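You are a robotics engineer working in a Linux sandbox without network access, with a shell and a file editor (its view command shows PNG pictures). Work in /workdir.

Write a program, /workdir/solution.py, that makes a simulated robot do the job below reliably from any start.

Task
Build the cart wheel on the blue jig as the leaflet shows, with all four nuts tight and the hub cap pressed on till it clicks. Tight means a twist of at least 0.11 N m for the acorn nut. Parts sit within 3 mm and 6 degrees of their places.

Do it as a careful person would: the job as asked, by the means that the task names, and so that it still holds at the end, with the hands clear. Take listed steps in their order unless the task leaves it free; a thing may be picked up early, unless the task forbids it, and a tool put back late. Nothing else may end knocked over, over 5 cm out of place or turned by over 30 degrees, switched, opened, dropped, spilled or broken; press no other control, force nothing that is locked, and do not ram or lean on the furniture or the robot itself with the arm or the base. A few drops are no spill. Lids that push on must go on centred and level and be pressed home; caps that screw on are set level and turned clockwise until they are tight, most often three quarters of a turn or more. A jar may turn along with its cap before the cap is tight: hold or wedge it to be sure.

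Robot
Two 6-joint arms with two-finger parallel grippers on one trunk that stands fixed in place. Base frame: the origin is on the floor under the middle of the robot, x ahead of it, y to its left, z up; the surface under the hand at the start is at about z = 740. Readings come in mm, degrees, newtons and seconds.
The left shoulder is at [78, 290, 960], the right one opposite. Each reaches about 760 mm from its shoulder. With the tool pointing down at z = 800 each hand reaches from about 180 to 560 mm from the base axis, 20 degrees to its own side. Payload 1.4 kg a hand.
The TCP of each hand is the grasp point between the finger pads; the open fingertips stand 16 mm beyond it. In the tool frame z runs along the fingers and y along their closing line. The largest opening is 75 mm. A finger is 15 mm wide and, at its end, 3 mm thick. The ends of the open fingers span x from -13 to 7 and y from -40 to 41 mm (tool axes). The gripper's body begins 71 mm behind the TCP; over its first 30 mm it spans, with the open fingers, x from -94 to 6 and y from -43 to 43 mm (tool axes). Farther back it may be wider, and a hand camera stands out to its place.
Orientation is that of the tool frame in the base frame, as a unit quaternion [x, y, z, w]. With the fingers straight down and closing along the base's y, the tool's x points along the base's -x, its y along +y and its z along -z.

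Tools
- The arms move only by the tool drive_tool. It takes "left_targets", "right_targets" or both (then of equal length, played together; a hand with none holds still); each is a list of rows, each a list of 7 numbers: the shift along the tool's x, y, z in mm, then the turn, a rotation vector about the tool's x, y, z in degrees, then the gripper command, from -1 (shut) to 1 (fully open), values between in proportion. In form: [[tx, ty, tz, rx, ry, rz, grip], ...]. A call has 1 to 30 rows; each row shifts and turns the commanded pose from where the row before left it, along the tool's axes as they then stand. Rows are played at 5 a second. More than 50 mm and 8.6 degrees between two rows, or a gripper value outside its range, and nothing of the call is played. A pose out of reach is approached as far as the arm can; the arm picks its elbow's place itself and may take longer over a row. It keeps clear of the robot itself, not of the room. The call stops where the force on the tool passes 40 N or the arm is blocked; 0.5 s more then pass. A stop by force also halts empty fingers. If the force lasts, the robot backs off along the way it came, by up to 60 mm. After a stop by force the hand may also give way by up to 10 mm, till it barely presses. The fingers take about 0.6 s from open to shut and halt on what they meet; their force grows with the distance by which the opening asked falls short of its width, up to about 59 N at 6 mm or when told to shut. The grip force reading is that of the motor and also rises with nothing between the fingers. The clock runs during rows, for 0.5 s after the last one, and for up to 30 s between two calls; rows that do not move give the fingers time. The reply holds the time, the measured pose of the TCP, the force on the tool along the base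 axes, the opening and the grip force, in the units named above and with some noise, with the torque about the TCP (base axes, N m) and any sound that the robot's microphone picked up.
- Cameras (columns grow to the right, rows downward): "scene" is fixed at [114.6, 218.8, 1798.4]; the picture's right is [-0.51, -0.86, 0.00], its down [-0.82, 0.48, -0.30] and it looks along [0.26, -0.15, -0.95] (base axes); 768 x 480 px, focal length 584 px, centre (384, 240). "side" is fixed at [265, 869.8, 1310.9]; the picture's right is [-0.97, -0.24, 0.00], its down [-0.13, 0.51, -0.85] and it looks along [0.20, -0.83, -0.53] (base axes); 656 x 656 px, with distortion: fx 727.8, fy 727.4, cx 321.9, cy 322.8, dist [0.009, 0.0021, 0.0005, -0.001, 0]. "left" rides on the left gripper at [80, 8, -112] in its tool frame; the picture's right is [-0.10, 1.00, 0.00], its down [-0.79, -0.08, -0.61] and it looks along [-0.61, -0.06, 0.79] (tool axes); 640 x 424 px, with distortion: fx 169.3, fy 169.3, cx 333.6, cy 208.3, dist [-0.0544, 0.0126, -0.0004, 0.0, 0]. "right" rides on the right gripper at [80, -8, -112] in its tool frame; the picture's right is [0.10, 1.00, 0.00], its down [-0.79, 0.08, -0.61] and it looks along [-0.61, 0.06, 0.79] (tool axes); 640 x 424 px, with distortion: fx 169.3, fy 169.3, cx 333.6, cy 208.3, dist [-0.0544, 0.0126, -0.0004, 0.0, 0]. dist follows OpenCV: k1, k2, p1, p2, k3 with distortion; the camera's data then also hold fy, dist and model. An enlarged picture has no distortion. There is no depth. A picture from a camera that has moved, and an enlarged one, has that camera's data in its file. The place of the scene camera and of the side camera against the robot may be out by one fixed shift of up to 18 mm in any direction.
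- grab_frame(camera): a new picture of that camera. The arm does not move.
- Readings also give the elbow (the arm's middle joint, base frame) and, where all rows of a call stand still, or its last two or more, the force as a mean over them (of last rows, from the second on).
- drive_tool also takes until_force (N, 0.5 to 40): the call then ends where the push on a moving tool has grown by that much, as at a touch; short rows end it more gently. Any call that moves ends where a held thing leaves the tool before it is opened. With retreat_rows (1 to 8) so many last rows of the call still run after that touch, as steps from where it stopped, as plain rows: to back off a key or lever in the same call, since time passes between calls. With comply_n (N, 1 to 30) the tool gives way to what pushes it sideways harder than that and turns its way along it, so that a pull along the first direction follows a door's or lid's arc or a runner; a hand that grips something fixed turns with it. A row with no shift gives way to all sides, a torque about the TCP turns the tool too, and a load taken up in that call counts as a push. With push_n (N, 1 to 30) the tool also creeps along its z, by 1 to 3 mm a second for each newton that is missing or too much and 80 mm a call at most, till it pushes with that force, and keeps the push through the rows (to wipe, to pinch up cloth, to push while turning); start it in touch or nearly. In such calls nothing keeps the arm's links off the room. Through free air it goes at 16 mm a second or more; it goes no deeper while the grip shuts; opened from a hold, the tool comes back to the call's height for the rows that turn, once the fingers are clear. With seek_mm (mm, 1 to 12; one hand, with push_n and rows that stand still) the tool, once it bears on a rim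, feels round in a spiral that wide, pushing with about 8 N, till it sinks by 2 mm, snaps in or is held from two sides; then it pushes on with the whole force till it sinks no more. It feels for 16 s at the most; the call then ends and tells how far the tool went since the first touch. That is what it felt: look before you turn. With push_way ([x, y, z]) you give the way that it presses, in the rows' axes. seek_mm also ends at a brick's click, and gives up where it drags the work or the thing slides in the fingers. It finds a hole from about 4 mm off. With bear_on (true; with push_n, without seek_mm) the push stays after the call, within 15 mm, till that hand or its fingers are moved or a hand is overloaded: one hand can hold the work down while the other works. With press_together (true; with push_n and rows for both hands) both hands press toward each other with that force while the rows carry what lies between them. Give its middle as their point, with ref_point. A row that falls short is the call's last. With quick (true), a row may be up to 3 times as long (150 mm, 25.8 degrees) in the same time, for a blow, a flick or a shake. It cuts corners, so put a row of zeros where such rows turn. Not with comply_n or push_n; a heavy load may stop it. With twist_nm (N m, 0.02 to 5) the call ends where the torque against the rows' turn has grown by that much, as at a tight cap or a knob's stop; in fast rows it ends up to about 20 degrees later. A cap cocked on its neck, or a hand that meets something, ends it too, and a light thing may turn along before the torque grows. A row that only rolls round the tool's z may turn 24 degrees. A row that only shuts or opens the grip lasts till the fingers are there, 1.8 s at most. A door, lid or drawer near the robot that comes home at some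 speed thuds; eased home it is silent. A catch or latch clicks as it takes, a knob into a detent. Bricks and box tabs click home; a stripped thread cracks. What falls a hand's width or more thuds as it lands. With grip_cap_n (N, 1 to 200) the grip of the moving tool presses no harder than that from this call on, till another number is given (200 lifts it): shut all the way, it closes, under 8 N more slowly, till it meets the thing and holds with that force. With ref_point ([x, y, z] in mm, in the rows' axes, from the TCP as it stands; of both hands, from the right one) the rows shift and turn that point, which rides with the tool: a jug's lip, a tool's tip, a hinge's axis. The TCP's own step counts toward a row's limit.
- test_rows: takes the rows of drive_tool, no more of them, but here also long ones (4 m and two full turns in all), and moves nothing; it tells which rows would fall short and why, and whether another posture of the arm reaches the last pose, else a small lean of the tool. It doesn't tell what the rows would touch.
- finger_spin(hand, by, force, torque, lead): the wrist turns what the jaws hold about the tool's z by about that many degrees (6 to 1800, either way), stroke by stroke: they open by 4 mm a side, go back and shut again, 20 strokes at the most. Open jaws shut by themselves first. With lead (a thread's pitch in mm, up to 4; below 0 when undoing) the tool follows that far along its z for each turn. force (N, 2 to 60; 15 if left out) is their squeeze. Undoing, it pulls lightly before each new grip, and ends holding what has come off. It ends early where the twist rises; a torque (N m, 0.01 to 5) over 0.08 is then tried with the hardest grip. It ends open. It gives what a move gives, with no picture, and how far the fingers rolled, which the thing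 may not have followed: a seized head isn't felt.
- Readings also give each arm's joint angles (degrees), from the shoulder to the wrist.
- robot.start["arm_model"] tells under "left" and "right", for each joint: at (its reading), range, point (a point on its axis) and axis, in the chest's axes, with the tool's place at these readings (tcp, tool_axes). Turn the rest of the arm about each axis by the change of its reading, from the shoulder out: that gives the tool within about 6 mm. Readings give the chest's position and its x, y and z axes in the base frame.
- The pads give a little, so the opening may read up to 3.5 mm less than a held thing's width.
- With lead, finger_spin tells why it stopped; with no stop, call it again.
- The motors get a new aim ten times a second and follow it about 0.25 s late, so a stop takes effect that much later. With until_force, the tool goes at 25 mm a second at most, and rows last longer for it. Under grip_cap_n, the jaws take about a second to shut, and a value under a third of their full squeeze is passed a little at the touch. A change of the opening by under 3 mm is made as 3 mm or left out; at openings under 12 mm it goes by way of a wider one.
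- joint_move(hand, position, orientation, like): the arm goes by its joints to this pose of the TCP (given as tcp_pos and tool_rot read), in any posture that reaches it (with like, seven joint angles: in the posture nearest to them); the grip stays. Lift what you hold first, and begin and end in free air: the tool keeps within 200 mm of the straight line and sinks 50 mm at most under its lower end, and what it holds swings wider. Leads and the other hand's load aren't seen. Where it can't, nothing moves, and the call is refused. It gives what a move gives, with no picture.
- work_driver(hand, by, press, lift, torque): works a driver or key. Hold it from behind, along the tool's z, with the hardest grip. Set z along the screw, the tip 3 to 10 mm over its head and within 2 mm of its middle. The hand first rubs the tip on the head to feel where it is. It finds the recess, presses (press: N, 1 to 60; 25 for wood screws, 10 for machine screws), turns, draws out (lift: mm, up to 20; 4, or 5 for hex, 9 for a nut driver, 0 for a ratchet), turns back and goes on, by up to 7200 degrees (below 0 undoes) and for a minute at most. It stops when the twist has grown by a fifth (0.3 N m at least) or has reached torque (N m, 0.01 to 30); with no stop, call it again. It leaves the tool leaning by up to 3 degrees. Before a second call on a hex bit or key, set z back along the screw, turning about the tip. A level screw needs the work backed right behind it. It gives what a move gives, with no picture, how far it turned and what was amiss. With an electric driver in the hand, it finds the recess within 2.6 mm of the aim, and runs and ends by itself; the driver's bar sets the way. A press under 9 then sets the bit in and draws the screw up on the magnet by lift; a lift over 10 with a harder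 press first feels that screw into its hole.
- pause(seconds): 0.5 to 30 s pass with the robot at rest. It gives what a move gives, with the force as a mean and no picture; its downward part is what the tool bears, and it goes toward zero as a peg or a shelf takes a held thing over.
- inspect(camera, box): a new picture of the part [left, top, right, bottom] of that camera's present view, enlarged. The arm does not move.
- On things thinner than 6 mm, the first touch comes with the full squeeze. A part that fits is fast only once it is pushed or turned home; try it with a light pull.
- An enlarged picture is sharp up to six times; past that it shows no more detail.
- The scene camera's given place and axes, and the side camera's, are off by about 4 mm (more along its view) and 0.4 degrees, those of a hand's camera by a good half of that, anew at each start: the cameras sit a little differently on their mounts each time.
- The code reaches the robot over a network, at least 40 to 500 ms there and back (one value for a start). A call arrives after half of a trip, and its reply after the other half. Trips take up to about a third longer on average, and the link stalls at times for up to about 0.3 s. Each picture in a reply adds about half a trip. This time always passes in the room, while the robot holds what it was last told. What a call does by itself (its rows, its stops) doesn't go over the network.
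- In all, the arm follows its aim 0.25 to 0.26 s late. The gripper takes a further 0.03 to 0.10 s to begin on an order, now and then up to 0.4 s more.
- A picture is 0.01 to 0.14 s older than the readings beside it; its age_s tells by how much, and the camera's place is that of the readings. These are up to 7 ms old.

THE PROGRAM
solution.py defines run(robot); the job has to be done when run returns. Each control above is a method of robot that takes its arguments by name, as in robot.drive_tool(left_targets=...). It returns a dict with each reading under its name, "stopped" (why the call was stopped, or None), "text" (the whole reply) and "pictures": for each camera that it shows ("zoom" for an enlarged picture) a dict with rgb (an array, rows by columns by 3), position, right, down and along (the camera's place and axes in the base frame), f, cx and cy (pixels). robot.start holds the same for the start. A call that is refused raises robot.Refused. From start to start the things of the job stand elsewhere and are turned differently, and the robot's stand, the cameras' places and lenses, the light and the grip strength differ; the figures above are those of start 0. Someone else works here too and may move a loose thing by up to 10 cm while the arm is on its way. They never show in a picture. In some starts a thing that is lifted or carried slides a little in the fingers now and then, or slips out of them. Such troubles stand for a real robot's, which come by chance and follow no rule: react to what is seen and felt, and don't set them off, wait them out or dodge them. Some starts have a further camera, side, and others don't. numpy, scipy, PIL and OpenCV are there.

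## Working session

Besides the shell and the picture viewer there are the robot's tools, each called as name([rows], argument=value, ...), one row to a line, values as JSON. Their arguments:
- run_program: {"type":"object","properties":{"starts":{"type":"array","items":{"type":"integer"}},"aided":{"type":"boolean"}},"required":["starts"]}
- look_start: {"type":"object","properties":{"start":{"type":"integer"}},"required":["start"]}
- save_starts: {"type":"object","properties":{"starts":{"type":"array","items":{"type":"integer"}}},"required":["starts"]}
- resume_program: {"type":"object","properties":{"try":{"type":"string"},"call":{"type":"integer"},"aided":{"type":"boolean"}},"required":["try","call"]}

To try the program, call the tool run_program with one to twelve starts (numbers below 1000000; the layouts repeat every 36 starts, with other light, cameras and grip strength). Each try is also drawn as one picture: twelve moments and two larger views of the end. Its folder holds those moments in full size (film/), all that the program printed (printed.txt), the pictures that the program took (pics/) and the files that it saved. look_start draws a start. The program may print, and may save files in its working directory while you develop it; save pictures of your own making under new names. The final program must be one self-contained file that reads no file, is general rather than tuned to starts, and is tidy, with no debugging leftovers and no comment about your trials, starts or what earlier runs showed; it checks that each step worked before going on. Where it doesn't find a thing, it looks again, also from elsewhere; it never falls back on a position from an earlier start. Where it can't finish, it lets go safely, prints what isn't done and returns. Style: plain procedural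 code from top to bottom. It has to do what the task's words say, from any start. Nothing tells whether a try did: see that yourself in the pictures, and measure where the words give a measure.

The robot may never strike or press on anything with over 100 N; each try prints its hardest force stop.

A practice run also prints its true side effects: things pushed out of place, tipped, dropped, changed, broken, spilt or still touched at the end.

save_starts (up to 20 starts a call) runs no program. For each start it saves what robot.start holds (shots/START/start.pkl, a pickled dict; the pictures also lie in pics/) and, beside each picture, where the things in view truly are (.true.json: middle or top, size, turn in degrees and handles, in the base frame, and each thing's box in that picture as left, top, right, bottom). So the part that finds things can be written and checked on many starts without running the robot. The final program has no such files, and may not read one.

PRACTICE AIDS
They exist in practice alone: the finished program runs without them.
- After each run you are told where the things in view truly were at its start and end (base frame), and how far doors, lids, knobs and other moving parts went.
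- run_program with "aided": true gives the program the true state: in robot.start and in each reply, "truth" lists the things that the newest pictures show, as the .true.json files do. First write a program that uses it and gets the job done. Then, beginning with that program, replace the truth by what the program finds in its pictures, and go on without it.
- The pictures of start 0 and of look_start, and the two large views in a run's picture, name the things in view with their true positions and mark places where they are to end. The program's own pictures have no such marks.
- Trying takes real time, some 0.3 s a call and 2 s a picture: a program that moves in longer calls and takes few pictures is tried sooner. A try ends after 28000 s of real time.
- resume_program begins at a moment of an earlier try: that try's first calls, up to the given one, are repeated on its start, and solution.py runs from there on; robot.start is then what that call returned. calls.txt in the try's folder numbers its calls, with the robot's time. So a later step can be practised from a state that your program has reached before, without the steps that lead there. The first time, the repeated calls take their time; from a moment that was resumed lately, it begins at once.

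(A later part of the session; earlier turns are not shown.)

```bash
cd /workdir && cat src/p3_vision.py src/p4_shapes.py
```

```text
# ---------------------------------------------------------------- seeing

def camera_frame(picture):
    u, _, v = np.linalg.svd(np.array([picture['right'], picture['down'], picture['along']]).T)
    return pose(u @ v, picture['position'])


def pixels(view, points):
    """Array positions of points given in the camera's frame."""
    return points[..., :2] / np.maximum(points[..., 2:], 1.0) * view['f'] + view['centre']


def look(hand, point, span):
    """An enlarged picture, about span wide at the point; None if the point is out of sight."""
    arm = arms[hand]
    lens = arm['lens']
    seen = apply(inv(hand_pose(hand) @ arm['mount']), point)
    ray = seen[:2] / max(seen[2], 1.0)
    r2 = min(ray @ ray, 4.0)
    middle = ray * (1 + lens['k'][0] * r2 + lens['k'][1] * r2 ** 2) * lens['f'] + lens['centre']
    if not ((middle > 0) & (middle < lens['size'])).all():
        return None
    half = lens['size'] / 2 * np.clip(span * lens['f'] * norm(seen) / seen[2] ** 2 / lens['size'][0], 1 / 6, 0.99)
    middle = np.clip(middle, half, lens['size'] - half)
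    return picture_of(hand, [int(v) for v in (*(middle - half), *(middle + half))])


def picture_of(hand, box):
    arm = arms[hand]
    picture = world['robot'].inspect(camera=hand, box=box)['pictures']['zoom']
    return {'hand': hand, 'pose': hand_pose(hand), 'mount': arm['mount'], 'width': arm['width'], 'slopes': {},
            'rgb': picture['rgb'], 'f': picture['f'], 'centre': np.array([picture['cx'], picture['cy']]) - 0.5}


def eye_of(view):
    return view['pose'] @ view['mount']


def in_picture(view, spots, border=3):
    return ((spots > border) & (spots < np.array(view['rgb'].shape[1::-1]) - 1 - border)).all(-1)


def sample(image, spots):
    spots = spots.astype('f4')
    return cv2.remap(image, spots[..., 0], spots[..., 1], cv2.INTER_LINEAR)


def slopes(view, blur):
    if blur not in view['slopes']:
        image = cv2.GaussianBlur(np.sqrt(view['rgb'].astype('f4') + 8) * 16, (0, 0), blur)
        view['slopes'][blur] = (cv2.Sobel(image, -1, 1, 0, scale=blur / 8), cv2.Sobel(image, -1, 0, 1, scale=blur / 8))
    return view['slopes'][blur]


def contrast(view, blur, spots, normals):
    """Strength of the picture's edges at the spots, as far as they run square to the normals."""
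    gx, gy = (sample(image, spots) for image in slopes(view, blur))
    nx, ny = normals[..., :1].astype('f4'), normals[..., 1:].astype('f4')
    return np.maximum(norm(gx * nx + gy * ny, axis=-1) - 0.7 * norm(gy * nx - gx * ny, axis=-1), 0)


def outline(shape, eye, spacing):
    """Points and tangents along a shape's edges, seen from the eye (all in the shape's frame)."""
    points, tangents = [], []
    for x, y, r, z in shape['rings']:
        n = int(np.clip(2 * np.pi * r / spacing, 10, 120))
        a = (np.arange(n) + 0.5) * 2 * np.pi / n
        points.append(np.c_[x + r * np.cos(a), y + r * np.sin(a), np.full(n, z)])
        tangents.append(np.c_[-np.sin(a), np.cos(a), np.zeros(n)])
    for x, y, *profile in shape['profiles']:
        (r, z), (dr, dz) = np.transpose(profile[:-1]), np.diff(profile, axis=0).T
        n = int(np.clip(2 * np.pi * r.mean() / spacing, 10, 120))
        a = (np.arange(n)[:, None] + 0.5) * 2 * np.pi / n
        facing = ((eye[0] - x) * np.cos(a) + (eye[1] - y) * np.sin(a) - r) * dz - (eye[2] - z) * dr > 0
        turn, corner = np.nonzero(facing[:, 1:] != facing[:, :-1])
        a, r, z = a[turn, 0], r[corner + 1], z[corner + 1]
        points.append(np.c_[x + r * np.cos(a), y + r * np.sin(a), z])
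        tangents.append(np.c_[-np.sin(a), np.cos(a), np.zeros(len(a))])
    lines = list(shape['lines'])
    for x, y, r, low, high in shape['sides']:
        towards = np.arctan2(eye[1] - y, eye[0] - x)
        aside = np.arccos(min(1, r / np.hypot(eye[0] - x, eye[1] - y)))
        for a in (towards - aside, towards + aside):
            lines.append([np.array([x + r * np.cos(a), y + r * np.sin(a), z]) for z in (low, high)])
    for x, y, z, r in shape['balls']:
        away = np.array([x, y, z]) - eye
        right = unit(np.cross(away, [0, 0, 1]))
        up = unit(np.cross(right, away))
        a = np.linspace(0.2, np.pi - 0.2, int(np.clip(np.pi * r / spacing, 5, 30)))[:, None]
        points.append([x, y, z] + r * (np.cos(a) * right + np.sin(a) * up))
        tangents.append(np.cos(a) * up - np.sin(a) * right)
    for a, b in lines:
        n = int(np.clip(norm(b - a) / spacing, 2, 24))
        points.append(a + (np.arange(n)[:, None] + 1) / (n + 1) * (b - a))
        tangents.append(np.tile(unit(b - a), (n, 1)))
    return np.vstack(points), np.vstack(tangents)


def hidden(points, eye, shape, margin):
    """Which points the shape, grown by the margin, hides from the eye (all in the shape's frame)."""
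    way = eye - points + 1e-7
    out = np.zeros(len(points), bool)
    if shape['tubes']:
        x, y, inner, outer, low, high = np.array(shape['tubes'], float).T
        ox, oy, dx, dy, dz = points[:, :1] - x, points[:, 1:2] - y, way[:, :1], way[:, 1:2], way[:, 2:]
        flat = dx ** 2 + dy ** 2
        middle = -(ox * dx + oy * dy) / flat
        nearest = ox ** 2 + oy ** 2 - middle ** 2 * flat
        half = np.sqrt(np.maximum((outer + margin) ** 2 - nearest, 0) / flat)
        a, b = (low - margin - points[:, 2:]) / dz, (high + margin - points[:, 2:]) / dz
        enter = np.maximum(np.maximum(np.minimum(a, b), middle - half), 0)
        leave = np.minimum(np.minimum(np.maximum(a, b), middle + half), 1)
        farthest = nearest + flat * np.maximum((enter - middle) ** 2, (leave - middle) ** 2)
        out |= ((leave > enter) & ((inner == 0) | (farthest > (inner - margin) ** 2))).any(1)
    for planes in shape['hulls']:
        rate = way @ planes[:, :3].T
        cross = (margin - planes[:, 3] - points @ planes[:, :3].T) / rate
        out |= np.where(rate > 0, cross, 1).min(1) > np.where(rate < 0, cross, 0).max(1)
    return out


def place_of(thing, views=()):
    """A thing's pose. That of a held thing is kept against its hand."""
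    if not thing['holder']:
        return thing['pose']
    own = [view['pose'] for view in views if view['hand'] == thing['holder']]
    return (own[0] if own else hand_pose(thing['holder'])) @ thing['pose']


def body_of(thing, views=()):
    """The frame in which a thing's shape is given."""
    return place_of(thing, views) @ thing['shape']['frame']


def visible_edges(view, thing, views, screens, spacing=7):
    """World points, pixel places and pixel normals of the edges of a thing that the view shows."""
    eye, place = eye_of(view), body_of(thing, views)
    local_eye = apply(inv(place), eye[:3, 3])
    points, tangents = outline(thing['shape'], local_eye, spacing * norm(local_eye) / view['f'])
    shown = ~hidden(points, local_eye, thing['shape'], -0.2)
    points, tangents = apply(place, points[shown]), tangents[shown] @ place[:3, :3].T
    seen = apply(inv(eye), points)
    spots = pixels(view, seen)
    shown = in_picture(view, spots) & (seen[:, 2] > 20)
    for other in screens:
        if other is not thing and shown.any():
            back = inv(body_of(other, views))
            shown[shown] = ~hidden(apply(back, points[shown]), apply(back, eye[:3, 3]), other['shape'],
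                                   other['shape']['margin'])
    along = unit(pixels(view, seen + 0.05 * tangents @ eye[:3, :3]) - spots)[shown]
    return points[shown], spots[shown], np.c_[-along[:, 1], along[:, 0]]


def nearest_edges(view, spots, normals, reach):
    """Distance along each normal to the likeliest edge, and how sure that edge is."""
    steps = np.arange(-2 * reach - 2, 2 * reach + 3) / 2
    blur = 1.0 if reach < 5 else 1.5 if reach < 10 else 2.5
    g = contrast(view, blur, spots[:, None] + steps[:, None] * normals[:, None], normals[:, None])
    peak = (g[:, 1:-1] >= g[:, 2:]) & (g[:, 1:-1] > g[:, :-2])
    score = peak * np.minimum(g[:, 1:-1], 10) * np.exp(-0.85 * (steps[1:-1] / reach) ** 2)
    rows, best = np.arange(len(g)), score.argmax(1) + 1
    before, top, after = g[rows, best - 1], g[rows, best], g[rows, best + 1]
    distance = steps[best] + 0.25 * np.clip((before - after) / (before - 2 * top + after - 1e-9), -1, 1)
    return distance, np.clip(top / 2.2 - 0.6, 0, 1) * peak.any(1)


def pose_rows(frame, points, pull):
    """Change of the pixel distances for a small twist of the frame that carries the points."""
    pull = pull @ frame[:3, :3]
    return np.hstack([pull, np.cross(apply(inv(frame), points), pull) * RAD])


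def fit(views, things, free, screens=(), reaches=(10, 6, 3, 2, 2)):
    """Lays the things' edges on those of the views.

    free lists (view or thing, six spreads): these poses are corrected in place. Each thing and each view is told
    as 'match' which share of its edges was found, and as 'count' how many were in sight.
    """
    before = [item['pose'].copy() for item, _ in free]
    spreads = block_diag(*(np.diag(spread) if np.ndim(spread) == 1 else spread for _, spread in free))
    firm = inv(spreads @ spreads.T + 1e-6 * np.eye(len(spreads)))
    screens = [*things, *screens, *(fingers_of(view) for view in views)]
    for reach in reaches:
        found = []
        for view, thing in itertools.product(views, things):
            others = [s for s in screens if not (s['kind'] == thing['kind'] == 'fingers')]
            points, spots, normals = visible_edges(view, thing, views, others)
            if not len(points):
                continue
            eye = eye_of(view)
            seen = apply(inv(eye), points)
            pull = np.c_[normals, -(normals * seen[:, :2]).sum(1) / seen[:, 2]] * view['f'] / seen[:, 2:]
            pull = pull @ eye[:3, :3].T
            rows = np.zeros((len(points), len(firm)))
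            for k, (item, _) in enumerate(free):
                if item is thing:
                    rows[:, 6 * k:6 * k + 6] = pose_rows(place_of(thing, views), points, pull)
                elif 'hand' in item:
                    sign = int(item['hand'] == thing['holder']) - int(item is view)
                    rows[:, 6 * k:6 * k + 6] = sign * pose_rows(item['pose'], points, pull)
            owners = np.tile([id(view), id(thing)], (len(points), 1))
            found.append((rows, *nearest_edges(view, spots, normals, reach), owners))
        if not found:
            break
        rows, distance, sure, owners = (np.concatenate(column) for column in zip(*found))
        back = -np.concatenate([untwist(inv(start) @ item['pose']) for start, (item, _) in zip(before, free)])
        step, scale = np.zeros(len(firm)), max(reach / 3, 0.8)
        for _ in range(6):
            weight = 0.3 * sure / (1 + ((distance - rows @ step) / scale) ** 2) ** 2 / scale ** 2
            step = np.linalg.solve(rows.T @ (rows * weight[:, None]) + firm, rows.T @ (weight * distance) + firm @ back)
        for k, (item, _) in enumerate(free):
            item['pose'] = item['pose'] @ twist(step[6 * k:6 * k + 6])
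    for item in (*views, *things):
        good = (sure * (abs(distance - rows @ step) < 1.3))[(owners == id(item)).any(1)] if found else []
        item['count'], item['match'] = len(good), float(np.sum(good) / max(len(good), 8))


def sweep(views, things, shifts, screens=(), blur=2.0):
    """How well the things' edges show in the views for each of the shifts (world axes)."""
    total, count = np.zeros(len(shifts)), 0
    screens = [*things, *screens, *(fingers_of(view) for view in views if things[0]['kind'] != 'fingers')]
    for view in views:
        edges = [visible_edges(view, thing, views, screens) for thing in things]
        points, _, normals = (np.vstack(column) for column in zip(*edges))
        keep = np.linspace(0, len(points) - 1, min(len(points), 90)).astype(int)
        count += len(keep)
        back = inv(eye_of(view))
        for first in range(0, len(shifts) if len(keep) else 0, 2000):
            spots = pixels(view, apply(back, points[keep]) + shifts[first:first + 2000, None] @ back[:3, :3].T)
            total[first:first + 2000] += np.minimum(contrast(view, blur, spots, normals[keep]) / 6, 1).sum(1)
    return total / max(count, 12)


def grid(*axes):
    """Shifts on a grid; each axis is (direction, reach, step)."""
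    ranges = [np.arange(-int(reach / step), int(reach / step) + 1) * step for _, reach, step in axes]
    return np.stack(np.meshgrid(*ranges), -1).reshape(-1, len(axes)) @ np.array([way for way, _, _ in axes], float)


def level_grid(reach, step):
    return grid(((1, 0, 0), reach, step), ((0, 1, 0), reach, step))


def across_grid(view, point, reach, step):
    """Shifts square to the ray from the view's eye to the point."""
    ray = unit(point - eye_of(view)[:3, 3])
    right = unit(np.cross(ray, eye_of(view)[:3, 1]))
    return grid((right, reach, step), (np.cross(ray, right), reach, step))


def best_shift(views, things, shifts, screens=(), blur=2.0):
    scores = sweep(views, things, shifts, screens, blur) - 0.04 * norm(shifts, axis=1) / norm(shifts, axis=1).max()
    return shift(*shifts[scores.argmax()]), scores.max()


def on_plane(view, spots, height):
    """Where the rays through the spots meet the level plane at that height."""
    eye = eye_of(view)
    spots = np.atleast_2d(spots)
    rays = np.c_[(spots - view['centre']) / view['f'], np.ones(len(spots))] @ eye[:3, :3].T
    return eye[:3, 3] + rays * (height - eye[2, 3]) / np.minimum(rays[:, 2:], -0.05)


# ---------------------------------------------------------------- the shapes

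def shape(rings=(), sides=(), tubes=(), balls=(), lines=(), hulls=(), profiles=(), margin=0.5):
    """Edges and bodies. Rings are (r, z), sides (r, low, high), tubes (inner, outer, low, high), balls (z, r);
    a profile is a chain of (r, z) along a turned surface, of which only the outline shows."""
    def centred(items):
        return [(0, 0, *item) for item in items]
    return {'rings': centred(rings), 'sides': centred(sides), 'tubes': centred(tubes), 'balls': centred(balls),
            'lines': list(lines), 'hulls': [ConvexHull(corners).equations for corners in hulls],
            'profiles': centred(profiles), 'margin': margin, 'frame': np.eye(4)}


def merged(*shapes):
    lists = [key for key, value in shapes[0].items() if isinstance(value, list)]
    return {**shapes[0], **{key: [item for one in shapes for item in one[key]] for key in lists}}


def moved(one, x, y):
    out = {key: [(item[0] + x, item[1] + y, *item[2:]) for item in one[key]]
           for key in ('rings', 'sides', 'tubes', 'balls', 'profiles')}
    out['lines'] = [(a + [x, y, 0], b + [x, y, 0]) for a, b in one['lines']]
    out['hulls'] = [np.c_[p[:, :3], p[:, 3] - p[:, :2] @ [x, y]] for p in one['hulls']]
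    return {**one, **out}


def laid(one, foot, height, slope=0):
    """The shape lying on its side, with the middle of its foot at that x and height."""
    return {**one, 'frame': pose(ry(-90 - slope), (foot, 0, height))}


def corners(count, across, z, turn=0.0):
    a = (turn + (np.arange(count) + 0.5) * 360 / count) * RAD
    r = across / 2 / np.cos(np.pi / count)
    return np.c_[r * np.cos(a), r * np.sin(a), np.full(count, z)]


def loop(points):
    return [(points[i - 1], points[i]) for i in range(len(points))]


def hexagon(across, low, high):
    """A six-sided prism with its flats towards x."""
    foot, top = corners(6, across, low), corners(6, across, high)
    return shape(lines=loop(foot) + loop(top) + list(zip(foot, top)), hulls=[np.vstack([foot, top])])


def bore(r, low, high):
    return [(r + 1, high), (r, high), (r, low), (r + 1, low)]


def at_studs(one):
    return merged(*(moved(one, x, y) for x, y in STUDS))


STUDS = [(x, y) for x in (28.28, -28.28) for y in (-28.28, 28.28)]
POST_TOP, PIN_TOP = 40.5, 72.3
PLATE = corners(4, 170, 10.0)
DISH = [(55, 0.4), (61.7, 0.4), (62.65, 1.4), (62.65, 13.25), (69.7, 13.25), (69.9, 14.6), (69.3, 15.4), (60.8, 15.4),
        (59.3, 12.8), (59.3, 3)]
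DISH_WALL = [(59.6, 62.4, 1.2, 13), (60.4, 62.4, 12, 14.5), (60.9, 69.6, 13.4, 15.2)]
WASHER = [(4.8, 3), (4.4, 2.6), (4.4, 0.4), (4.8, 0), (9.07, 0), (9.47, 0.4), (9.47, 2.6), (9.07, 3)]
SEAL = [(10, 0), (15.1, 0), (16.06, 1), (16.06, 6.8), (15.1, 7.8), (7.2, 7.8), (6.37, 6.9), (6.37, 0)]
CAP = [(10, 0), (19.9, 0), (20.3, 0.4), (20.3, 27.7), (19.5, 30.7), (5, 30.7)]
SHOULDER = [(101.3, 32.2), (98.9, 34.9), (92, 39.9), (65.1, 41.5), (62.9, 39.2)]

SHAPES = {
    'jig': merged(
        shape(rings=[(4.1, PIN_TOP), (10, 12.8)], sides=[(5.9, 13, 70)], tubes=[(0, 5.9, 0, 71)],
              lines=loop(PLATE) + loop(corners(4, 170, 1.0)), hulls=[np.vstack([PLATE, corners(4, 170, 0.0)])]),
        at_studs(shape(rings=[(12.03, POST_TOP)], sides=[(12.03, 10, POST_TOP)], tubes=[(7.3, 12.03, 0, POST_TOP)],
                       lines=loop(corners(6, 13.55, POST_TOP, 30)))),
        *(moved(shape(lines=loop(corners(6, 10, 13.8))), x, y) for x in (72, -72) for y in (72, -72))),
    'bolt': merged(hexagon(13.05, 0.75, 5.3),
                   shape(rings=[(2.95, 22.2)], sides=[(3.95, 6, 20)], tubes=[(0, 3.85, 0, 20.5)])),
    'lower bearing': shape(rings=[(16.47, 0.3), (11.77, 12), (8.47, 12), (7.04, 12)], sides=[(13.85, 4, 11)],
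                           tubes=[(6.2, 14, 0, 11.2), (6.2, 16.3, 0.6, 2)]),
    'upper bearing': shape(rings=[(14, 0.7), (16.55, 11.5), (11.8, 12), (8.55, 12), (6.7, 12)], sides=[(14, 1, 9)],
                           tubes=[(6.2, 14, 0.7, 11.2), (6.2, 16.5, 10.3, 11.5)]),
    'spacer': shape(rings=[(9.3, 1.2), (9.3, 28), (6.15, 28.1)], sides=[(9.3, 2, 27)], tubes=[(6.15, 9.3, 1.2, 28)]),
    'red rim half': merged(
        shape(rings=[(70, 1.9), (62.4, 32.5), (14.05, 52.7)], sides=[(16.5, 36, 51)],
              tubes=[(60, 69.5, 0, 1.9), (14.05, 62.4, 0, 32.5), (14.05, 16.5, 0, 52)]),
        at_studs(shape(rings=[(4.75, 33.5)]))),
    'tyre': shape(profiles=[SHOULDER + [(r, 42 - z) for r, z in SHOULDER[::-1]] + SHOULDER[:2]],
                  tubes=[(63, 101, 10, 32), (63, 91, 2.8, 39.2), (65.3, 72, 1, 41)]),
    'white rim half': merged(
        shape(rings=[(17.5, 3)], profiles=[DISH, bore(17.5, 0, 3)], tubes=[(17.7, 62, -0.6, -0.4), *DISH_WALL]),
        at_studs(shape(rings=[(4.75, 3)], profiles=[bore(4.75, 0, 3)]))),
    'washer': shape(profiles=[WASHER + WASHER[:2]], sides=[(9.47, 0, 3)], tubes=[(4.6, 9.3, 0.3, 2.7)]),
    'nut': merged(hexagon(14.15, 0, 16), shape(balls=[(16.2, 6.5)], tubes=[(0, 5.5, 0, 20)])),
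    'seal': shape(profiles=[SEAL], rings=[(16.06, 6.9)], sides=[(16.06, 1, 6.8)], tubes=[(6.5, 15.9, 0.8, 7)]),
    'cap': shape(profiles=[CAP], sides=[(20.3, 1, 26.7)], tubes=[(0, 20, 0.4, 27.7), (0, 19.3, 1, 30.6)]),
}
FALLEN = {'fallen ' + kind: kind for kind in ('spacer', 'nut', 'bolt')}
SHAPES.update({
    'fallen spacer': laid(shape(rings=list(itertools.product((9.3, 6.15), (0, 28))), sides=[(9.3, 0, 28)],
                                tubes=[(6.15, 9.3, 0, 28)]), 14, 9.3),
    'fallen nut': laid(merged(SHAPES['nut'], shape(rings=[(3.8, 0)])), 11.3, 7.1),
    'fallen bolt': laid(SHAPES['bolt'], 15.5, 7.2, 9),
})
BUILT_SHAPES = {
    'white rim half': merged(shape(rings=[(17.5, 3)], profiles=[DISH], tubes=[(17.7, 62, 0, 2.8), *DISH_WALL]),
                             at_studs(shape(rings=[(4.75, 3)]))),
}

# One finger in the hand's frame, y counted from its pad: the tip, the part behind it, and its edges in the picture.
CORNER = np.array([4.0, 0, 16.8])
KNUCKLE = [[4.4, 0, -10.2], [4.4, 7.6, -10.2], [-30.5, 0, -10.2], [-29, 7.6, -10.2]]
FINGER = [np.array([[4, 0, 16.9], [4.6, 2.5, 16.9], [-7.6, 0, 16.4], [-7.6, 2.5, 16.4], *KNUCKLE]),
          np.array([*KNUCKLE, [5, 0, -58], [5, 27, -52], [-70, 0, -58], [-66, 27, -52]])]
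FINGER_EDGE = np.array([[4.67, 12.16, -22], [4.34, 7.56, -10.24], [4.6, 2.45, 16.93], [3.44, 0, 16.93],
                        [-7.57, -0.04, 16.44], [-28.56, 0.35, -8]])
PALM = np.array(list(itertools.product((-94, 8), (-50, 50), (-71, -190))), float)


def thing_of(kind, place, holder=None):
    return {'kind': kind, 'shape': SHAPES[kind], 'pose': place, 'holder': holder}


def both_fingers(points, width):
    return [(points + [0, width / 2, 0]) * [1, s, 1] for s in (1, -1)]


def finger_shape(width):
    return shape(lines=[edge for points in both_fingers(FINGER_EDGE, width) for edge in loop(points)[1:]])


def fingers_of(view):
    if 'fingers' not in view:
        hulls = [points for part in FINGER for points in both_fingers(part, view['width'])]
        view['fingers'] = {'kind': 'fingers', 'holder': view['hand'], 'pose': np.eye(4),
                           'shape': shape(hulls=[*hulls, PALM], margin=0.7)}
    return view['fingers']


def hand_points(hand, width):
    """Points all over the fingers, the palm and the camera."""
    camera = arms[hand]['mount']
    bodies = [*(points for part in FINGER for points in both_fingers(part, width)), PALM,
              apply(camera, list(itertools.product((-16, 16), (-16, 16), (-26, 6))))]
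    return np.vstack([(body[:, None] + body)[np.triu_indices(8)] / 2 for body in bodies])


def clearance(points, things):
    """The least distance of the points from the things and the table."""
    least = points[:, 2].min() - TABLE
    for thing in things:
        if norm(points - thing['pose'][:3, 3], axis=1).min() > 150:
            continue
        local = apply(inv(body_of(thing)), points)
        for x, y, inner, outer, low, high in thing['shape']['tubes']:
            r = np.hypot(local[:, 0] - x, local[:, 1] - y)
            gaps = [r - outer, (inner or -99) - r, low - local[:, 2], local[:, 2] - high]
            least = min(least, np.max(gaps, axis=0).min())
        for planes in thing['shape']['hulls']:
            least = min(least, (local @ planes[:, :3].T + planes[:, 3]).max(1).min())
    return least
```

```bash
cd /workdir && cat src/p1_geom.py | sed -n 1,94p; cat src/p2_arm.py; ls runs | tail -30; cat /tmp/ed.py; cat dev/off.py dev/pics.py dev/raw.py
```

```text
"""Builds the cart wheel on the blue jig. Lengths are in mm, angles in degrees, forces in N."""
import itertools
from collections import namedtuple
from contextlib import suppress

import cv2
import numpy as np
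from numpy.linalg import inv, norm
from scipy.linalg import block_diag
from scipy.spatial import ConvexHull
from scipy.spatial.transform import Rotation

cv2.setNumThreads(1)

TABLE = 740.0
SIDE = {'left': 1, 'right': -1}
OTHER = {'left': 'right', 'right': 'left'}
RAD = np.pi / 180

world = {}      # the robot, the jig, the loose parts and the parts that are built in
arms = {}       # what is known of each arm


class Trouble(Exception):
    """A step that cannot be finished."""


class Slip(Trouble):
    """A held part has left the fingers."""


# ---------------------------------------------------------------- geometry

def rx(a):
    c, s = np.cos(a * RAD), np.sin(a * RAD)
    return np.array([[1, 0, 0], [0, c, -s], [0, s, c]])


def ry(a):
    c, s = np.cos(a * RAD), np.sin(a * RAD)
    return np.array([[c, 0, s], [0, 1, 0], [-s, 0, c]])


def rz(a):
    c, s = np.cos(a * RAD), np.sin(a * RAD)
    return np.array([[c, -s, 0], [s, c, 0], [0, 0, 1]])


def pose(rot=None, at=(0, 0, 0)):
    out = np.eye(4)
    out[:3, 3] = at
    if rot is not None:
        out[:3, :3] = rot
    return out


def shift(x=0.0, y=0.0, z=0.0):
    return pose(at=(x, y, z))


def apply(frame, points):
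    return np.asarray(points, float) @ frame[:3, :3].T + frame[:3, 3]


def twist(six):
    return pose(Rotation.from_rotvec(six[3:], degrees=True).as_matrix(), six[:3])


def untwist(frame):
    return np.r_[frame[:3, 3], Rotation.from_matrix(frame[:3, :3]).as_rotvec(degrees=True)]


def unit(v):
    return v / (norm(v, axis=-1, keepdims=True) + 1e-12)


def wrap(angle, period=360.0):
    return (angle + period / 2) % period - period / 2


def yaw_of(frame):
    """Turn about the vertical, for upright parts and for hands whose closing line is level."""
    return np.arctan2(-frame[0, 1], frame[1, 1]) / RAD


def pointing(yaw, tilt):
    """Fingers down, their tips leaning by tilt towards the heading yaw."""
    return rz(yaw) @ ry(180 - tilt)


def blend(a, b, share):
    step = untwist(inv(a) @ b)
    return a @ twist(step * share)


# ---------------------------------------------------------------- the arms

LOWEST = np.array([-140, -80, 26, -83, 8, -110.0])
HIGHEST = np.array([165, 112, 168, 83, 172, 110.0])
FRICTION = np.array([0.5, 1.7, 0.9, 0.9, 0.7, 0.75])        # how far each joint trails its aim
SCATTER = np.array([0.1, 0.22, 0.3, 0.2, 0.16, 0.2])        # how well each joint makes a small step
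STIFFNESS = np.array([80, 80, 80, 10, 10, 10.0]) * RAD      # N m for each degree
ERROR_SIZES = np.r_[30, 30, 6, 0.02, 0.02, 4, [3] * 6, [3] * 6, [0.2] * 6, [1.0] * 6]
MIDDLE = np.array([30, 45, 70, 40, 90, 0.0])


def links(hand, q):
    """The frames of the six joints and of the tool, as the motors read them."""
    s = SIDE[hand]
    steps = [pose(rz(-s * q[0]), (60, 300 * s, 960)), pose(ry(q[1]), (20, 0, 0)), pose(ry(q[2]), (0, 0, 264)),
             pose(ry(q[3]), (-60, 0, 245)), pose(rx(-s * (q[4] - 90)), (0, 0, 74)), pose(rz(-s * q[5])),
             shift(44, 0, 166.3)]
    return list(itertools.accumulate(steps, np.matmul))


def jacobian(hand, q, point):
    """Shift of the point and turn of the tool for one degree of each joint."""
    f, s = links(hand, q), SIDE[hand]
    axes = np.array([-s * f[0][:3, 2], f[1][:3, 1], f[2][:3, 1], f[3][:3, 1], -s * f[4][:3, 0], -s * f[5][:3, 2]])
    levers = point - np.array([frame[:3, 3] for frame in f[:6]])
    return np.vstack([np.cross(axes, levers).T * RAD, axes.T])


def solve_joints(hand, tool):
    s, rot = SIDE[hand], tool[:3, :3]
    wrist = tool[:3, 3] - rot @ [44, 0, 166.3] - [60, 300 * s, 960]
    swing = np.arctan2(wrist[1], wrist[0]) / RAD
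    rot = rz(-swing) @ rot
    pitch, side = np.arctan2(rot[0, 2], rot[2, 2]) / RAD % 360, -np.arcsin(rot[1, 2]) / RAD
    rot = rx(-side) @ ry(-pitch) @ rot
    out, up = norm(wrist[:2]) - 20 - 74 * np.sin(pitch * RAD), wrist[2] - 74 * np.cos(pitch * RAD)
    upper, fore = 264, np.hypot(60, 245)
    bend = np.arccos(np.clip((out ** 2 + up ** 2 - upper ** 2 - fore ** 2) / (2 * upper * fore), -1, 1))
    shoulder = (np.arctan2(out, up) - np.arctan2(fore * np.sin(bend), upper + fore * np.cos(bend))) / RAD
    elbow = (bend + np.arctan2(60, 245)) / RAD
    roll = np.arctan2(rot[1, 0], rot[0, 0]) / RAD
    return np.array([-s * swing, shoulder, elbow, pitch - shoulder - elbow, 90 - s * side, -s * roll])


def error_terms(hand, q, play):
    """The arm's errors: of its foot, of its joints (zero, play, scale) and of its hand."""
    e = arms[hand]['errors']
    return twist(e[:6]), e[6:12] - e[18:24] * play + e[24:] * (q - MIDDLE) / 100, twist(e[12:18])


def model_pose(hand, q, play):
    foot, joints, palm = error_terms(hand, q, play)
    return foot @ links(hand, q + joints)[-1] @ palm


def hand_pose(hand):
    """Where the fingers truly are, as far as known."""
    arm = arms[hand]
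    return arm['patch'] @ model_pose(hand, arm['q'], arm['play'])


def joints_for(hand, target):
    arm = arms[hand]
    foot, _, palm = error_terms(hand, MIDDLE, 0)
    q = solve_joints(hand, inv(arm['patch'] @ foot) @ target @ inv(palm))
    return q - error_terms(hand, q, arm['play'])[1]


def joint_room(hand, target):
    q = joints_for(hand, target)
    return min((q - LOWEST).min(), (HIGHEST - q).min())


def fit_errors(hand):
    """Fits the arm's errors to all poses that its camera has measured against the jig."""
    arm = arms[hand]
    spread = np.array([0.4, 0.4, 0.4, 0.12, 0.12, 0.12])
    for _ in range(4):
        normal, right = np.diag(ERROR_SIZES ** -2.0), -arm['errors'] / ERROR_SIZES ** 2
        for q, play, seen in arm['sightings']:
            foot, joints, _ = error_terms(hand, q, play)
            here = model_pose(hand, q, play)
            miss = untwist(inv(here) @ world['jig']['pose'] @ seen) / spread
            local = np.kron(np.eye(2), here[:3, :3].T)
            by_foot = np.eye(6)
            by_foot[:3, 3:] = np.cross(np.eye(3), here[:3, 3] - foot[:3, 3]).T * RAD
            by_joint = (local @ np.kron(np.eye(2), foot[:3, :3])
                        @ jacobian(hand, q + joints, apply(inv(foot), here[:3, 3])))
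            rows = np.hstack([local @ by_foot, by_joint, np.eye(6), -by_joint * play, by_joint * (q - MIDDLE) / 100])
            rows /= spread[:, None]
            weight = 1 / (1 + miss @ miss / 30)
            normal += weight * rows.T @ rows
            right += weight * rows.T @ miss
        arm['errors'] = arm['errors'] + np.linalg.solve(normal, right)


def read_tool(reply, hand):
    return pose(Rotation.from_quat(reply[hand + '_tool_rot']).as_matrix(), reply[hand + '_tcp_pos'])


def read_joints(reply, hand):
    """The joint readings, with their rounding made good from the tool's pose."""
    q, tool = np.array(reply[hand + '_joint angles'])[[0, 1, 3, 4, 5, 6]], read_tool(reply, hand)
    here = links(hand, q)[-1]
    rows = jacobian(hand, q, here[:3, 3])
    miss = np.r_[tool[:3, 3] - here[:3, 3], untwist(tool @ inv(here))[3:]]
    return q + np.linalg.solve(rows.T @ rows + np.eye(6), rows.T @ miss)


def take_readings(reply):
    for hand, arm in arms.items():
        q = read_joints(reply, hand)
        arm['play'], arm['q'] = np.clip(arm['play'] + (q - arm['q']) / 0.17, -1, 1), q
        arm['width'] = reply[hand + '_grip_width']
        arm['force'] = np.array(reply[hand + '_wrist_force'])
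        arm['moment'] = np.array(reply[hand + '_moment'])


def rows_between(a, b, opening, quick):
    step = untwist(inv(a) @ b)
    n = int(max(norm(step[:3]) / 48, norm(step[3:]) / 8.3) / (3 if quick else 1)) + 1
    stops = [blend(a, b, i / n) for i in range(n + 1)]
    return [[*map(float, untwist(inv(p) @ r)), float(opening / 37.5 - 1)] for p, r in zip(stops, stops[1:])]


def regain(hand):
    """After rows that fell short, brings the arm to a known aim close to where it is."""
    arm, robot = arms[hand], world['robot']
    for lift in (0, 15, 40, 80):
        tool = shift(lift / 2, lift / 2 * SIDE[hand], lift) @ links(hand, arm['q'])[-1]
        q = solve_joints(hand, tool)
        try:
            take_readings(robot.joint_move(hand=hand, position=tool[:3, 3].tolist(), like=np.insert(q, 2, 0).tolist(),
                                           orientation=Rotation.from_matrix(tool[:3, :3]).as_quat().tolist()))
        except robot.Refused:
            continue
        arm['aim'], arm['side'] = q, np.zeros(6)
        return
    raise Trouble(f'the {hand} arm is stuck')


def send(hand, aims, opening=None, **options):
    """Plays joint aims, one a row. The opening is one value or one for each aim."""
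    arm = arms[hand]
    openings = np.broadcast_to(arm['opening'] if opening is None else opening, len(aims))
    tools = [links(hand, q)[-1] for q in [arm['aim'], *aims]]
    rows = [row for a, b, o in zip(tools, tools[1:], openings) for row in rows_between(a, b, o, options.get('quick'))]
    arm['aim'], arm['opening'] = aims[-1], openings[-1]
    for first in range(0, len(rows), 30):
        reply = world['robot'].drive_tool(**{hand + '_targets': rows[first:first + 30]}, **options)
        take_readings(reply)
        world['heard'] += [line for line in reply['text'].splitlines() if line.startswith('heard')]
        if reply['stopped']:
            arm['aim'], arm['side'] = arm['q'], np.zeros(6)
            break
        if 'out of reach' in reply['text']:
            regain(hand)
            break
    if arm['held']:
        kind = arm['held']['kind']
        least = GRIPS[kind].width - GRIPS[kind].slack - (3.5 if kind in SLANTS else 0.5)
        if 'left the tool' in str(reply['stopped']) or arm['width'] < least:
            raise Slip(f'the {kind} has slipped out of the fingers')


def bend(hand, point, force, q=None):
    """How far the aims must lie beyond the joints for a point of the hand to press with that force."""
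    return jacobian(hand, arms[hand]['q'] if q is None else q, point)[:3].T @ force / RAD / 1000 / STIFFNESS


def burden(hand):
    """How far the aims must lead to carry what the hand holds."""
    held = arms[hand]['held']
    return bend(hand, place_of(held)[:3, 3], [0, 0, WEIGHTS.get(held['kind'], 0)]) if held else np.zeros(6)


def trail(hand, side):
    """How far the aims must lead for the joints to move to these sides."""
    back, forth = arms[hand]['lead']
    return (forth + back) / 2 + side * (forth - back) / 2 + burden(hand)


def learn_trail(hand, slid, rate):
    """Joints that have just slid to rest show how far they trail."""
    arm = arms[hand]
    behind = arm['aim'] - arm['q'] - burden(hand)
    for j in np.flatnonzero(slid):
        way, side = int(arm['side'][j] > 0), arm['side'][j]
        found = np.clip(behind[j], side * FRICTION[j] - 2.5, side * FRICTION[j] + 2.5)
        arm['lead'][[way, 1 - way], j] += rate * (found - arm['lead'][way, j]) * np.array([1, 0.4])


def follow(hand, path, opening=None, extra=0.0, free=True, **options):
    """Takes the joints along a path, their aims leading by what friction takes, plus extra."""
    arm = arms[hand]
    aims, turned_at, run = [], arm['q'].copy(), np.zeros(6)
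    for q, more in zip(path, np.broadcast_to(extra, (len(path), 6))):
        going = abs(q - turned_at) > 0.12
        side = np.where(going, np.sign(q - turned_at), arm['side'])
        run = run * (side == arm['side']) + going * abs(q - turned_at)
        arm['side'], turned_at = side, np.where(going, q, turned_at)
        aims.append(q + trail(hand, arm['side']) + more)
    send(hand, aims, opening, **options)
    if free:
        learn_trail(hand, run > 0.7, 0.4)


def eased(n):
    return (1 - np.cos(np.arange(1, n + 1) * np.pi / n)) / 2


def line_to(hand, start, end, pace):
    """Joint path of a straight, eased move; pace is the mean step of a row."""
    step = untwist(inv(start) @ end)
    n = int(max(norm(step[:3]) / pace, norm(step[3:]) / min(5, pace / 3))) + 2
    path = [joints_for(hand, blend(start, end, share)) for share in eased(n)]
    return [np.clip(q, LOWEST - [0, 0, 8, 3, 3, 4], HIGHEST + 3) for q in path]


def move(hand, *targets, pace=25, opening=None, free=True):
    stops = [hand_pose(hand), *targets]
    path = [q for a, b in zip(stops, stops[1:]) for q in line_to(hand, a, b, pace)]
    follow(hand, path + path[-1:], opening, free=free)


def miss_of(hand, target, point):
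    """Shift of a point of the hand, and turn, that would bring the hand to the target."""
    here = hand_pose(hand)
    return np.r_[apply(target, point) - apply(here, point), untwist(target @ inv(here))[3:]]


def nudge(hand, miss, point, allowed):
    """One small correction, by those joints that promise to leave the least of the miss."""
    arm = arms[hand]
    rows = jacobian(hand, arm['q'], apply(hand_pose(hand), point)) / allowed[:, None]
    miss = miss / allowed
    best = (np.inf,)
    for chosen in itertools.product((False, True), repeat=6):
        chosen = np.array(chosen)
        if chosen.any():
            part = rows[:, chosen]
            step = np.linalg.solve(part.T @ part + 0.01 * np.eye(chosen.sum()), part.T @ miss)
            cost = norm(miss - part @ step) ** 2 + 0.5 * norm(part * SCATTER[chosen]) ** 2
            if cost < best[0]:
                best = (cost, chosen, step)
    _, chosen, step = best
    before, goal = arm['q'], arm['q'].copy()
    goal[chosen] += step
    arm['side'][chosen] = np.sign(step)
    aim = goal + trail(hand, arm['side'] * chosen)
    send(hand, [aim, aim])
    arm['asked'] = goal - before  #D
    learn_trail(hand, chosen & ((abs(arm['q'] - before) > 0.22) | (abs(goal - before) > 0.45)), 0.4)


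def settle(hand, target, point=(0, 0, 0), allowed=(1, 1, 1, 1.5, 1.5, 1.5), tries=6):
    """Corrects the hand's pose until each part of its miss is about within what is allowed."""
    allowed = np.array(allowed, float)
    for _ in range(tries):
        miss = miss_of(hand, target, point)
        if norm(miss / allowed) < 1.3:
            return True
        nudge(hand, miss, point, allowed)
    return norm(miss_of(hand, target, point) / allowed) < 1.3


def set_fingers(hand, opening, rows=3, **options):
    send(hand, [arms[hand]['aim']] * rows, opening, **options)


def relax(hand, opening=None):
    """Takes the strain out of the joints, and then sets the fingers."""
    arm = arms[hand]
    arm['side'] = np.zeros(6)
    rest = arm['q'] + trail(hand, arm['side'])
    send(hand, [rest] * 5, [arm['opening']] * 2 + [arm['opening'] if opening is None else opening] * 3)


def shoulder_way(hand, point):
    """The point's shift for each mm that the shoulder alone lowers it, and the joints' turn for that."""
    column = jacobian(hand, arms[hand]['q'], point)[:3, 1]
    return column / -column[2], np.eye(6)[1] / -column[2]


def sink(hand, point, depth):
    """Lowers the point by the shoulder alone, the other joints resting."""
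    arm = arms[hand]
    arm['side'] = np.eye(6)[1]
    first, step = arm['q'] + trail(hand, arm['side']), shoulder_way(hand, point)[1] * depth
    send(hand, [first + step * share for share in (0, 0.25, 0.5, 0.75, 1, 1)])


def touch_down(hand, point, gap):
    """Lowers the point until the hand stops following, and leaves it resting there."""
    for depth in (max(gap, 0) + 4, 5, 5):
        before = hand_pose(hand)[2, 3]
        sink(hand, point, depth)
        dbg('   touch', depth, before - hand_pose(hand)[2, 3])  #D
        if before - hand_pose(hand)[2, 3] < depth - 2.5:
            break
    relax(hand)
058_start125
058_start126
059_start20
059_start21
059_start22
059_start23
059_start24
059_start25
059_start26
059_start27
059_start28
059_start29
059_start30
059_start31
060_start32
060_start33
060_start34
060_start35
061_start1028
061_start1032
061_start1035
061_start1038
061_start1040
061_start1041
061_start1042
061_start1043
061_start33
061_start34
061_start69
061_start70
def sub(f,a,b):
    s=open(f).read(); assert s.count(a)==1,(f,a,s.count(a)); open(f,'w').write(s.replace(a,b))
def between(f,a,b,new):
    s=open(f).read(); i=s.index(a); j=s.index(b,i) if b else len(s); open(f,'w').write(s[:i]+new+s[j:])
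# offline helpers
import sys,glob,pickle,copy,time,os
os.chdir('/workdir');sys.path.insert(0,'/workdir')
for _f in sorted(glob.glob('src/p[0-9]*.py')): exec(compile(open(_f).read(),_f,'exec'))
for _f in glob.glob('v/[ab].png'): os.remove(_f)
np.set_printoptions(precision=2,suppress=True,linewidth=200)
from sheet import sheet
def dbg(*a): print(*[f'{x:.2f}' if isinstance(x,(float,np.floating)) else x for x in a])
def keep(*a,**k): pass
import functools
@functools.lru_cache(None)
def records(run,tag=None):
    run=run if run.startswith('runs') else 'runs/'+run;out=[]
    with open(run+'/views.pkl','rb') as f:
        while True:
            try: r=pickle.load(f)
            except (EOFError,pickle.UnpicklingError): break
            r['run']=run
            if tag in (None,r['tag']): out.append(r)
    return out
def revive(r,pre=False):
    for h in SIDE: arms.setdefault(h,{})['mount']=r['mounts'][h]
    global hand_pose
    if "patch" not in arms["left"]: hand_pose=lambda h:np.eye(4)
    nv=len(r['views']);V,T=(r['pre'][:nv],r['pre'][nv:]) if pre else (r['views'],r['things'])
    fs=sorted(glob.glob(r['run']+'/pics/*_zoom.png'),key=lambda f:int(f.split('/')[-1].split('_')[0]))
    if len(fs)>max(v['n'] for x in records(r['run']) for v in x['views']) and not os.path.exists(r['run']+'/state_cal.pkl'): fs=fs[1:]
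    V=[dict({'mount':r['mounts'][v['hand']],**copy.deepcopy(v)},rgb=cv2.imread(fs[v['n']-1])[...,::-1].copy(),slopes={}) for v in V]
    T=[dict(copy.deepcopy(t),shape=(BUILT_SHAPES if t['kind'] in BUILT_SHAPES and 'seat' in t and abs(t['pose'][2,3]-t['seat'][2,3])<.3 else SHAPES)[t['kind']] if t['kind'] in SHAPES else finger_shape(V[0]['width'])) for t in T]
    return V,T
def draw(v,things=(),views=None,screens=(),k=1,crop=None,gamma=1,text=''):
    im=(255*(v['rgb'][...,::-1]/255.)**gamma).astype('u1');im=cv2.resize(im,None,fx=k,fy=k,interpolation=cv2.INTER_CUBIC);views=views or [v];box=None
    for t in things:
        sc=[*things,*screens]+([fingers_of(u) for u in views] if t['kind']!='fingers' else [])
        p,s,n=visible_edges(v,t,views,sc)
        if not len(p): continue
        d,w=nearest_edges(v,s,n,2)
        for u,g in zip(s,(abs(d)<1.3)&(w>.5)): cv2.circle(im,tuple(int(x) for x in (u+.5)*k*8-4),8,(0,255,0) if g else (255,0,255),-1,cv2.LINE_AA,3)
        if t is crop: box=s
    if box is not None:
        lo,hi=box.min(0)*k,box.max(0)*k;m=(lo+hi)/2;r=int((hi-lo).max()*.7+10);im=cv2.getRectSubPix(im,(2*r,2*r),(float(m[0]),float(m[1])))
        im=cv2.resize(im,(400,400),interpolation=cv2.INTER_AREA if r>200 else cv2.INTER_CUBIC)
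    cv2.putText(im,f"{v['call']} {text}",(3,16),0,.55,(0,255,255),1);return im
import json
def rawview(run,n,hand,width=75):
    d=json.load(open(f'runs/{run}/pics/{n:03d}_zoom.json'));eye=camera_frame(d);s=SIDE[hand]
    mount=camera_frame(dict(position=[80,8*s,-112],right=[-.1*s,1,0],down=[-.79,-.08*s,-.61],along=[-.61,-.06*s,.79]))
    return dict(hand=hand,pose=eye@inv(mount),mount=mount,width=width,slopes={},rgb=cv2.imread(f'runs/{run}/pics/{n:03d}_zoom.png')[...,::-1].copy(),f=d['f'],centre=np.array([d['cx'],d['cy']])-.5,call=n)
# pics.py run call call ... : the pictures taken at (or first after) those calls
exec(open('dev/off.py').read())
run='runs/'+sys.argv[1];R=records(run,'fit');ims=[]
for c in map(int,sys.argv[2:]):
    rs=[r for r in R if r['call']>=c];r=[x for x in rs if x['call']==rs[0]['call']][-1]
    V,T=revive(r)
    for v in V: ims.append(draw(v,[] if os.environ.get('RAW') else T[:r['n']],V,T[r['n']:],gamma=float(os.environ.get('G',1)))[::-1,::-1].copy());cv2.putText(ims[-1],f"{r['call']} {v['hand']}",(3,16),0,.55,(0,255,255),1)
sheet(ims,'v/a.png',int(os.environ.get('C',3)),int(os.environ.get('W',480)))
# raw.py run n n ... : saved zoom pictures by number, turned upright
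import sys,os,cv2
sys.path.insert(0,'/workdir'); os.chdir('/workdir')
from sheet import sheet
ims=[]
for n in sys.argv[2:]:
    im=cv2.imread(f'runs/{sys.argv[1]}/pics/{int(n):03d}_zoom.png')[::-1,::-1].copy(); cv2.putText(im,n,(3,22),0,.8,(0,255,255),2); ims.append(im)
sheet(ims,'v/a.png',int(os.environ.get('C',3)),int(os.environ.get('W',520)))
```

```bash
cd /workdir && ls runs/061_start70 | head -40; ls runs/061_start70/pics | wc -l; cat src/p5_setup.py | sed -n 1,170p; df -h /workdir | tail -1
```

```text
calls.txt
film.png
log.txt
printed.txt
sends.pkl
solution.py
state_0.pkl
state_1.pkl
state_10.pkl
state_11.pkl
state_12.pkl
state_13.pkl
state_2.pkl
state_3.pkl
state_4.pkl
state_5.pkl
state_6.pkl
state_7.pkl
state_8.pkl
state_9.pkl
state_cal.pkl
state_s.pkl
state_trouble.pkl
views.pkl
0

# ---------------------------------------------------------------- getting to know the arms

def wake(robot):
    world.update(robot=robot, jig=None, loose=[], built=[], heard=[], rail=None)
    for hand in SIDE:
        picture, tool = robot.start['pictures'][hand], read_tool(robot.start, hand)
        q, mount = solve_joints(hand, tool), inv(tool) @ camera_frame(picture)
        arms[hand] = {'q': q, 'aim': q, 'side': np.zeros(6), 'play': np.zeros(6), 'opening': 75.0, 'held': None,
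                      'lead': np.array([-FRICTION, FRICTION]), 'errors': np.zeros(len(ERROR_SIZES)),
                      'patch': np.eye(4), 'sightings': [], 'mount': mount,
                      'lens': {'f': picture['f'], 'k': picture.get('dist', (0, 0)),
                               'centre': np.array([picture['cx'], picture['cy']]),
                               'size': np.array(picture['rgb'].shape[1::-1])}}
    take_readings(robot.start)


def heading(hand, point):
    """The direction from the arm's foot to the point."""
    return np.arctan2(point[1] - 300 * SIDE[hand], point[0] - 60) / RAD


def within_reach(hand, point, yaw, tilt):
    """A hand pose at the point, leaning by tilt or as much more as it takes to get there."""
    poses = [pose(pointing(yaw, t), point) for t in np.arange(tilt, 56, 3)]
    return next((p for p in poses if joint_room(hand, p) > 4), poses[-1])


def raised(hand, target):
    """The target, raised until the hand and what it holds pass over all that stands on the table."""
    held = arms[hand]['held']
    lowest = apply(target, hand_points(hand, 0))[:, 2].min()
    if held:
        lowest = min(lowest, (target @ held['pose'])[2, 3])
    return shift(z=max(TABLE + 105 - lowest, 0)) @ target


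def travel(hand, target, opening=None):
    """Up, over and down to the target; the other hand makes room first."""
    gap = hand_pose(OTHER[hand])[:3, 3] - target[:3, 3]
    if -gap[1] * SIDE[hand] < 165 and norm(gap[:2]) < 330:
        park(OTHER[hand])
    arms[hand]['patch'] = np.eye(4)
    stops = [hand_pose(hand)]
    for stop in (raised(hand, stops[0]), raised(hand, target), target):
        if norm(untwist(inv(stops[-1]) @ stop)) > 4:
            stops.append(stop)
    move(hand, *(stops[1:] or [target]), opening=opening)


def park(hand):
    travel(hand, pose(pointing(0, 8), (330, 380 * SIDE[hand], TABLE + 190)))


def blue_patch(view):
    """The outline of the largest blue area."""
    tone = tones(cv2.GaussianBlur(view['rgb'], (0, 0), 1.2)) - wood_tone(view)
    mask = cv2.morphologyEx((tone[..., 2] - tone[..., 1] > 0.66).astype('u1'), cv2.MORPH_OPEN, np.ones((3, 3)))
    contours = cv2.findContours(mask, cv2.RETR_EXTERNAL, cv2.CHAIN_APPROX_SIMPLE)[0]
    hulls = [cv2.convexHull(contour) for contour in contours]
    areas = [cv2.contourArea(on_plane(view, hull[:, 0], TABLE + 10)[:, :2].astype('f4')) for hull in hulls]
    fitting = [(cv2.contourArea(hull), i) for i, hull in enumerate(hulls) if 0.4 < areas[i] / 170 ** 2 < 2.2]
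    return hulls[max(fitting)[1]] if fitting else None


def onto_blue(view, hull):
    """Corrects the view's pose until the jig's plate lies on the blue area."""
    rim = apply(world['jig']['pose'], np.vstack([np.linspace(a, b, 7)[1:-1] for a, b in loop(PLATE - [0, 0, 3])]))
    start, spread, step = view['pose'], np.array([15, 15, 10, 3, 3, 4]), np.zeros(6)

    def distances(six):
        spots = pixels(view, apply(inv(start @ twist(six) @ view['mount']), rim))
        return np.array([cv2.pointPolygonTest(hull, (float(u), float(v)), True) for u, v in spots]) / 3
    for _ in range(12):
        miss = distances(step)
        rows = np.array([(distances(step + 0.1 * e) - miss) / 0.1 for e in np.eye(6)]).T
        weight = 1 / np.sqrt(1 + miss ** 2)
        step -= np.linalg.solve(rows.T @ (rows * weight[:, None]) + np.diag(spread ** -2.0),
                                rows.T @ (weight * miss) + step / spread ** 2)
    view['pose'] = start @ twist(step)


def find_jig():
    for hand, x, y in itertools.product(SIDE, (380, 440), (120, 0, 240)):
        spot = (x, y * SIDE[hand], TABLE + 230)
        travel(hand, within_reach(hand, spot, 0, 18))
        view = picture_of(hand, [110, 20, 530, 298])
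        hull = blue_patch(view)
        if hull is not None:
            middle, sides, turn = cv2.minAreaRect(on_plane(view, hull[:, 0], TABLE + 7)[:, :2].astype('f4'))
            if 130 < min(sides) and max(sides) < 230:
                world['jig'] = thing_of('jig', pose(rz(wrap(turn, 90)), (*middle, TABLE)))
                return
    raise Trouble('the blue jig was not found')


def record(view):
    """Keeps the view's measured pose for the arm's error model."""
    arm = arms[view['hand']]
    arm['sightings'].append((arm['q'].copy(), arm['play'].copy(), inv(world['jig']['pose']) @ view['pose']))
    fit_errors(view['hand'])


def measure_fingers(hand):
    """Finds where the camera truly sits against the fingers."""
    arm = arms[hand]
    for turn in (0, 15, -15, 30):
        move(hand, within_reach(hand, (360, (480 - 2 * abs(turn)) * SIDE[hand], TABLE + 140), turn, 5))
        view = look(hand, apply(hand_pose(hand), (-5, 0, 5)), 130)
        fingers = {'kind': 'fingers', 'holder': None, 'pose': view['pose'], 'shape': finger_shape(arm['width'])}
        for reach, step, blur in ((7, 0.7, 3.0), (2, 0.25, 2.0)):
            shifts = grid(*((way, reach, step) for way in np.eye(3)))
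            fingers['pose'] = best_shift([view], [fingers], shifts, blur=blur)[0] @ fingers['pose']
        fit([view], [fingers], [(fingers, [3, 3, 3, 0.15, 0.15, 0.15])])
        dbg('fingers', hand, fingers['match'], untwist(inv(view['pose']) @ fingers['pose']))  #D
        if fingers['match'] > 0.85:
            arm['mount'] = inv(fingers['pose']) @ eye_of(view)
            return
    raise Trouble(f'the {hand} camera could not measure its fingers')


def align(view, things, point, reach, screens=()):
    """Shifts the view's pose square to its ray, so that the things' edges roughly meet the picture's."""
    step = max(2.5 * apply(inv(eye_of(view)), point)[2] / view['f'], reach / 14)
    step_by, _ = best_shift([view], things, across_grid(view, point, reach, step), screens, 2.5)
    view['pose'] = inv(step_by) @ view['pose']


def calibrate(hand):
    """Measures the hand's true pose against the jig in a round of postures."""
    jig, s, arm = world['jig'], SIDE[hand], arms[hand]
    postures = [(-130, 70, 200, 0, 18), (-90, 40, 140, -35, 28), (-50, 20, 130, 30, 35), (-170, -20, 130, 25, 15),
                (-190, 110, 120, -20, 10), (-130, 230, 160, -40, 15), (-70, 330, 170, -35, 20),
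                (0, 220, 140, -15, 35), (-70, 60, 125, 5, 25)]
    for x, y, z, yaw, tilt in postures:
        spot = jig['pose'][:3, 3] + [x, y * s, z]
        travel(hand, within_reach(hand, spot, heading(hand, spot) + yaw * s, tilt))
        view = look(hand, apply(jig['pose'], (0, 0, 20)), 420 if len(arm['sightings']) < 2 else 300)
        if view is None:
            continue
        guess = view['pose']
        for by_colour in ((True,) if len(arm['sightings']) < 2 else (False, True)):
            view['pose'] = guess
            hull = blue_patch(view) if by_colour else None
            if hull is not None:
                onto_blue(view, hull)
            align(view, [jig], jig['pose'][:3, 3], 9)
            fit([view], [jig], [(view, [8, 8, 8, 3, 3, 3])], reaches=(16, 10, 6, 3, 2, 2))
            dbg('cal', hand, by_colour, jig['match'], jig['count'], untwist(inv(guess) @ view['pose']))  #D
            if jig['match'] > 0.65 and jig['count'] > 120:
                record(view)
                break
    if len(arm['sightings']) < 5:
        raise Trouble(f'the {hand} camera could not measure the jig')


def get_ready():
    for hand in SIDE:
        park(hand)
        measure_fingers(hand)
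    find_jig()
    for hand in SIDE:
        calibrate(hand)
        if hand == 'left':
            foot = twist(arms[hand]['errors'][:6] * [1, 1, 0, 0, 0, 1])
            world['jig']['pose'] = inv(foot) @ world['jig']['pose']
            arms[hand]['errors'][[0, 1, 5]] = 0
            fit_errors(hand)
        park(hand)

/dev/vda        252G  2.9G   79G   4% /ls: cannot access 'runs/061_start70/pics': No such file or directory
```

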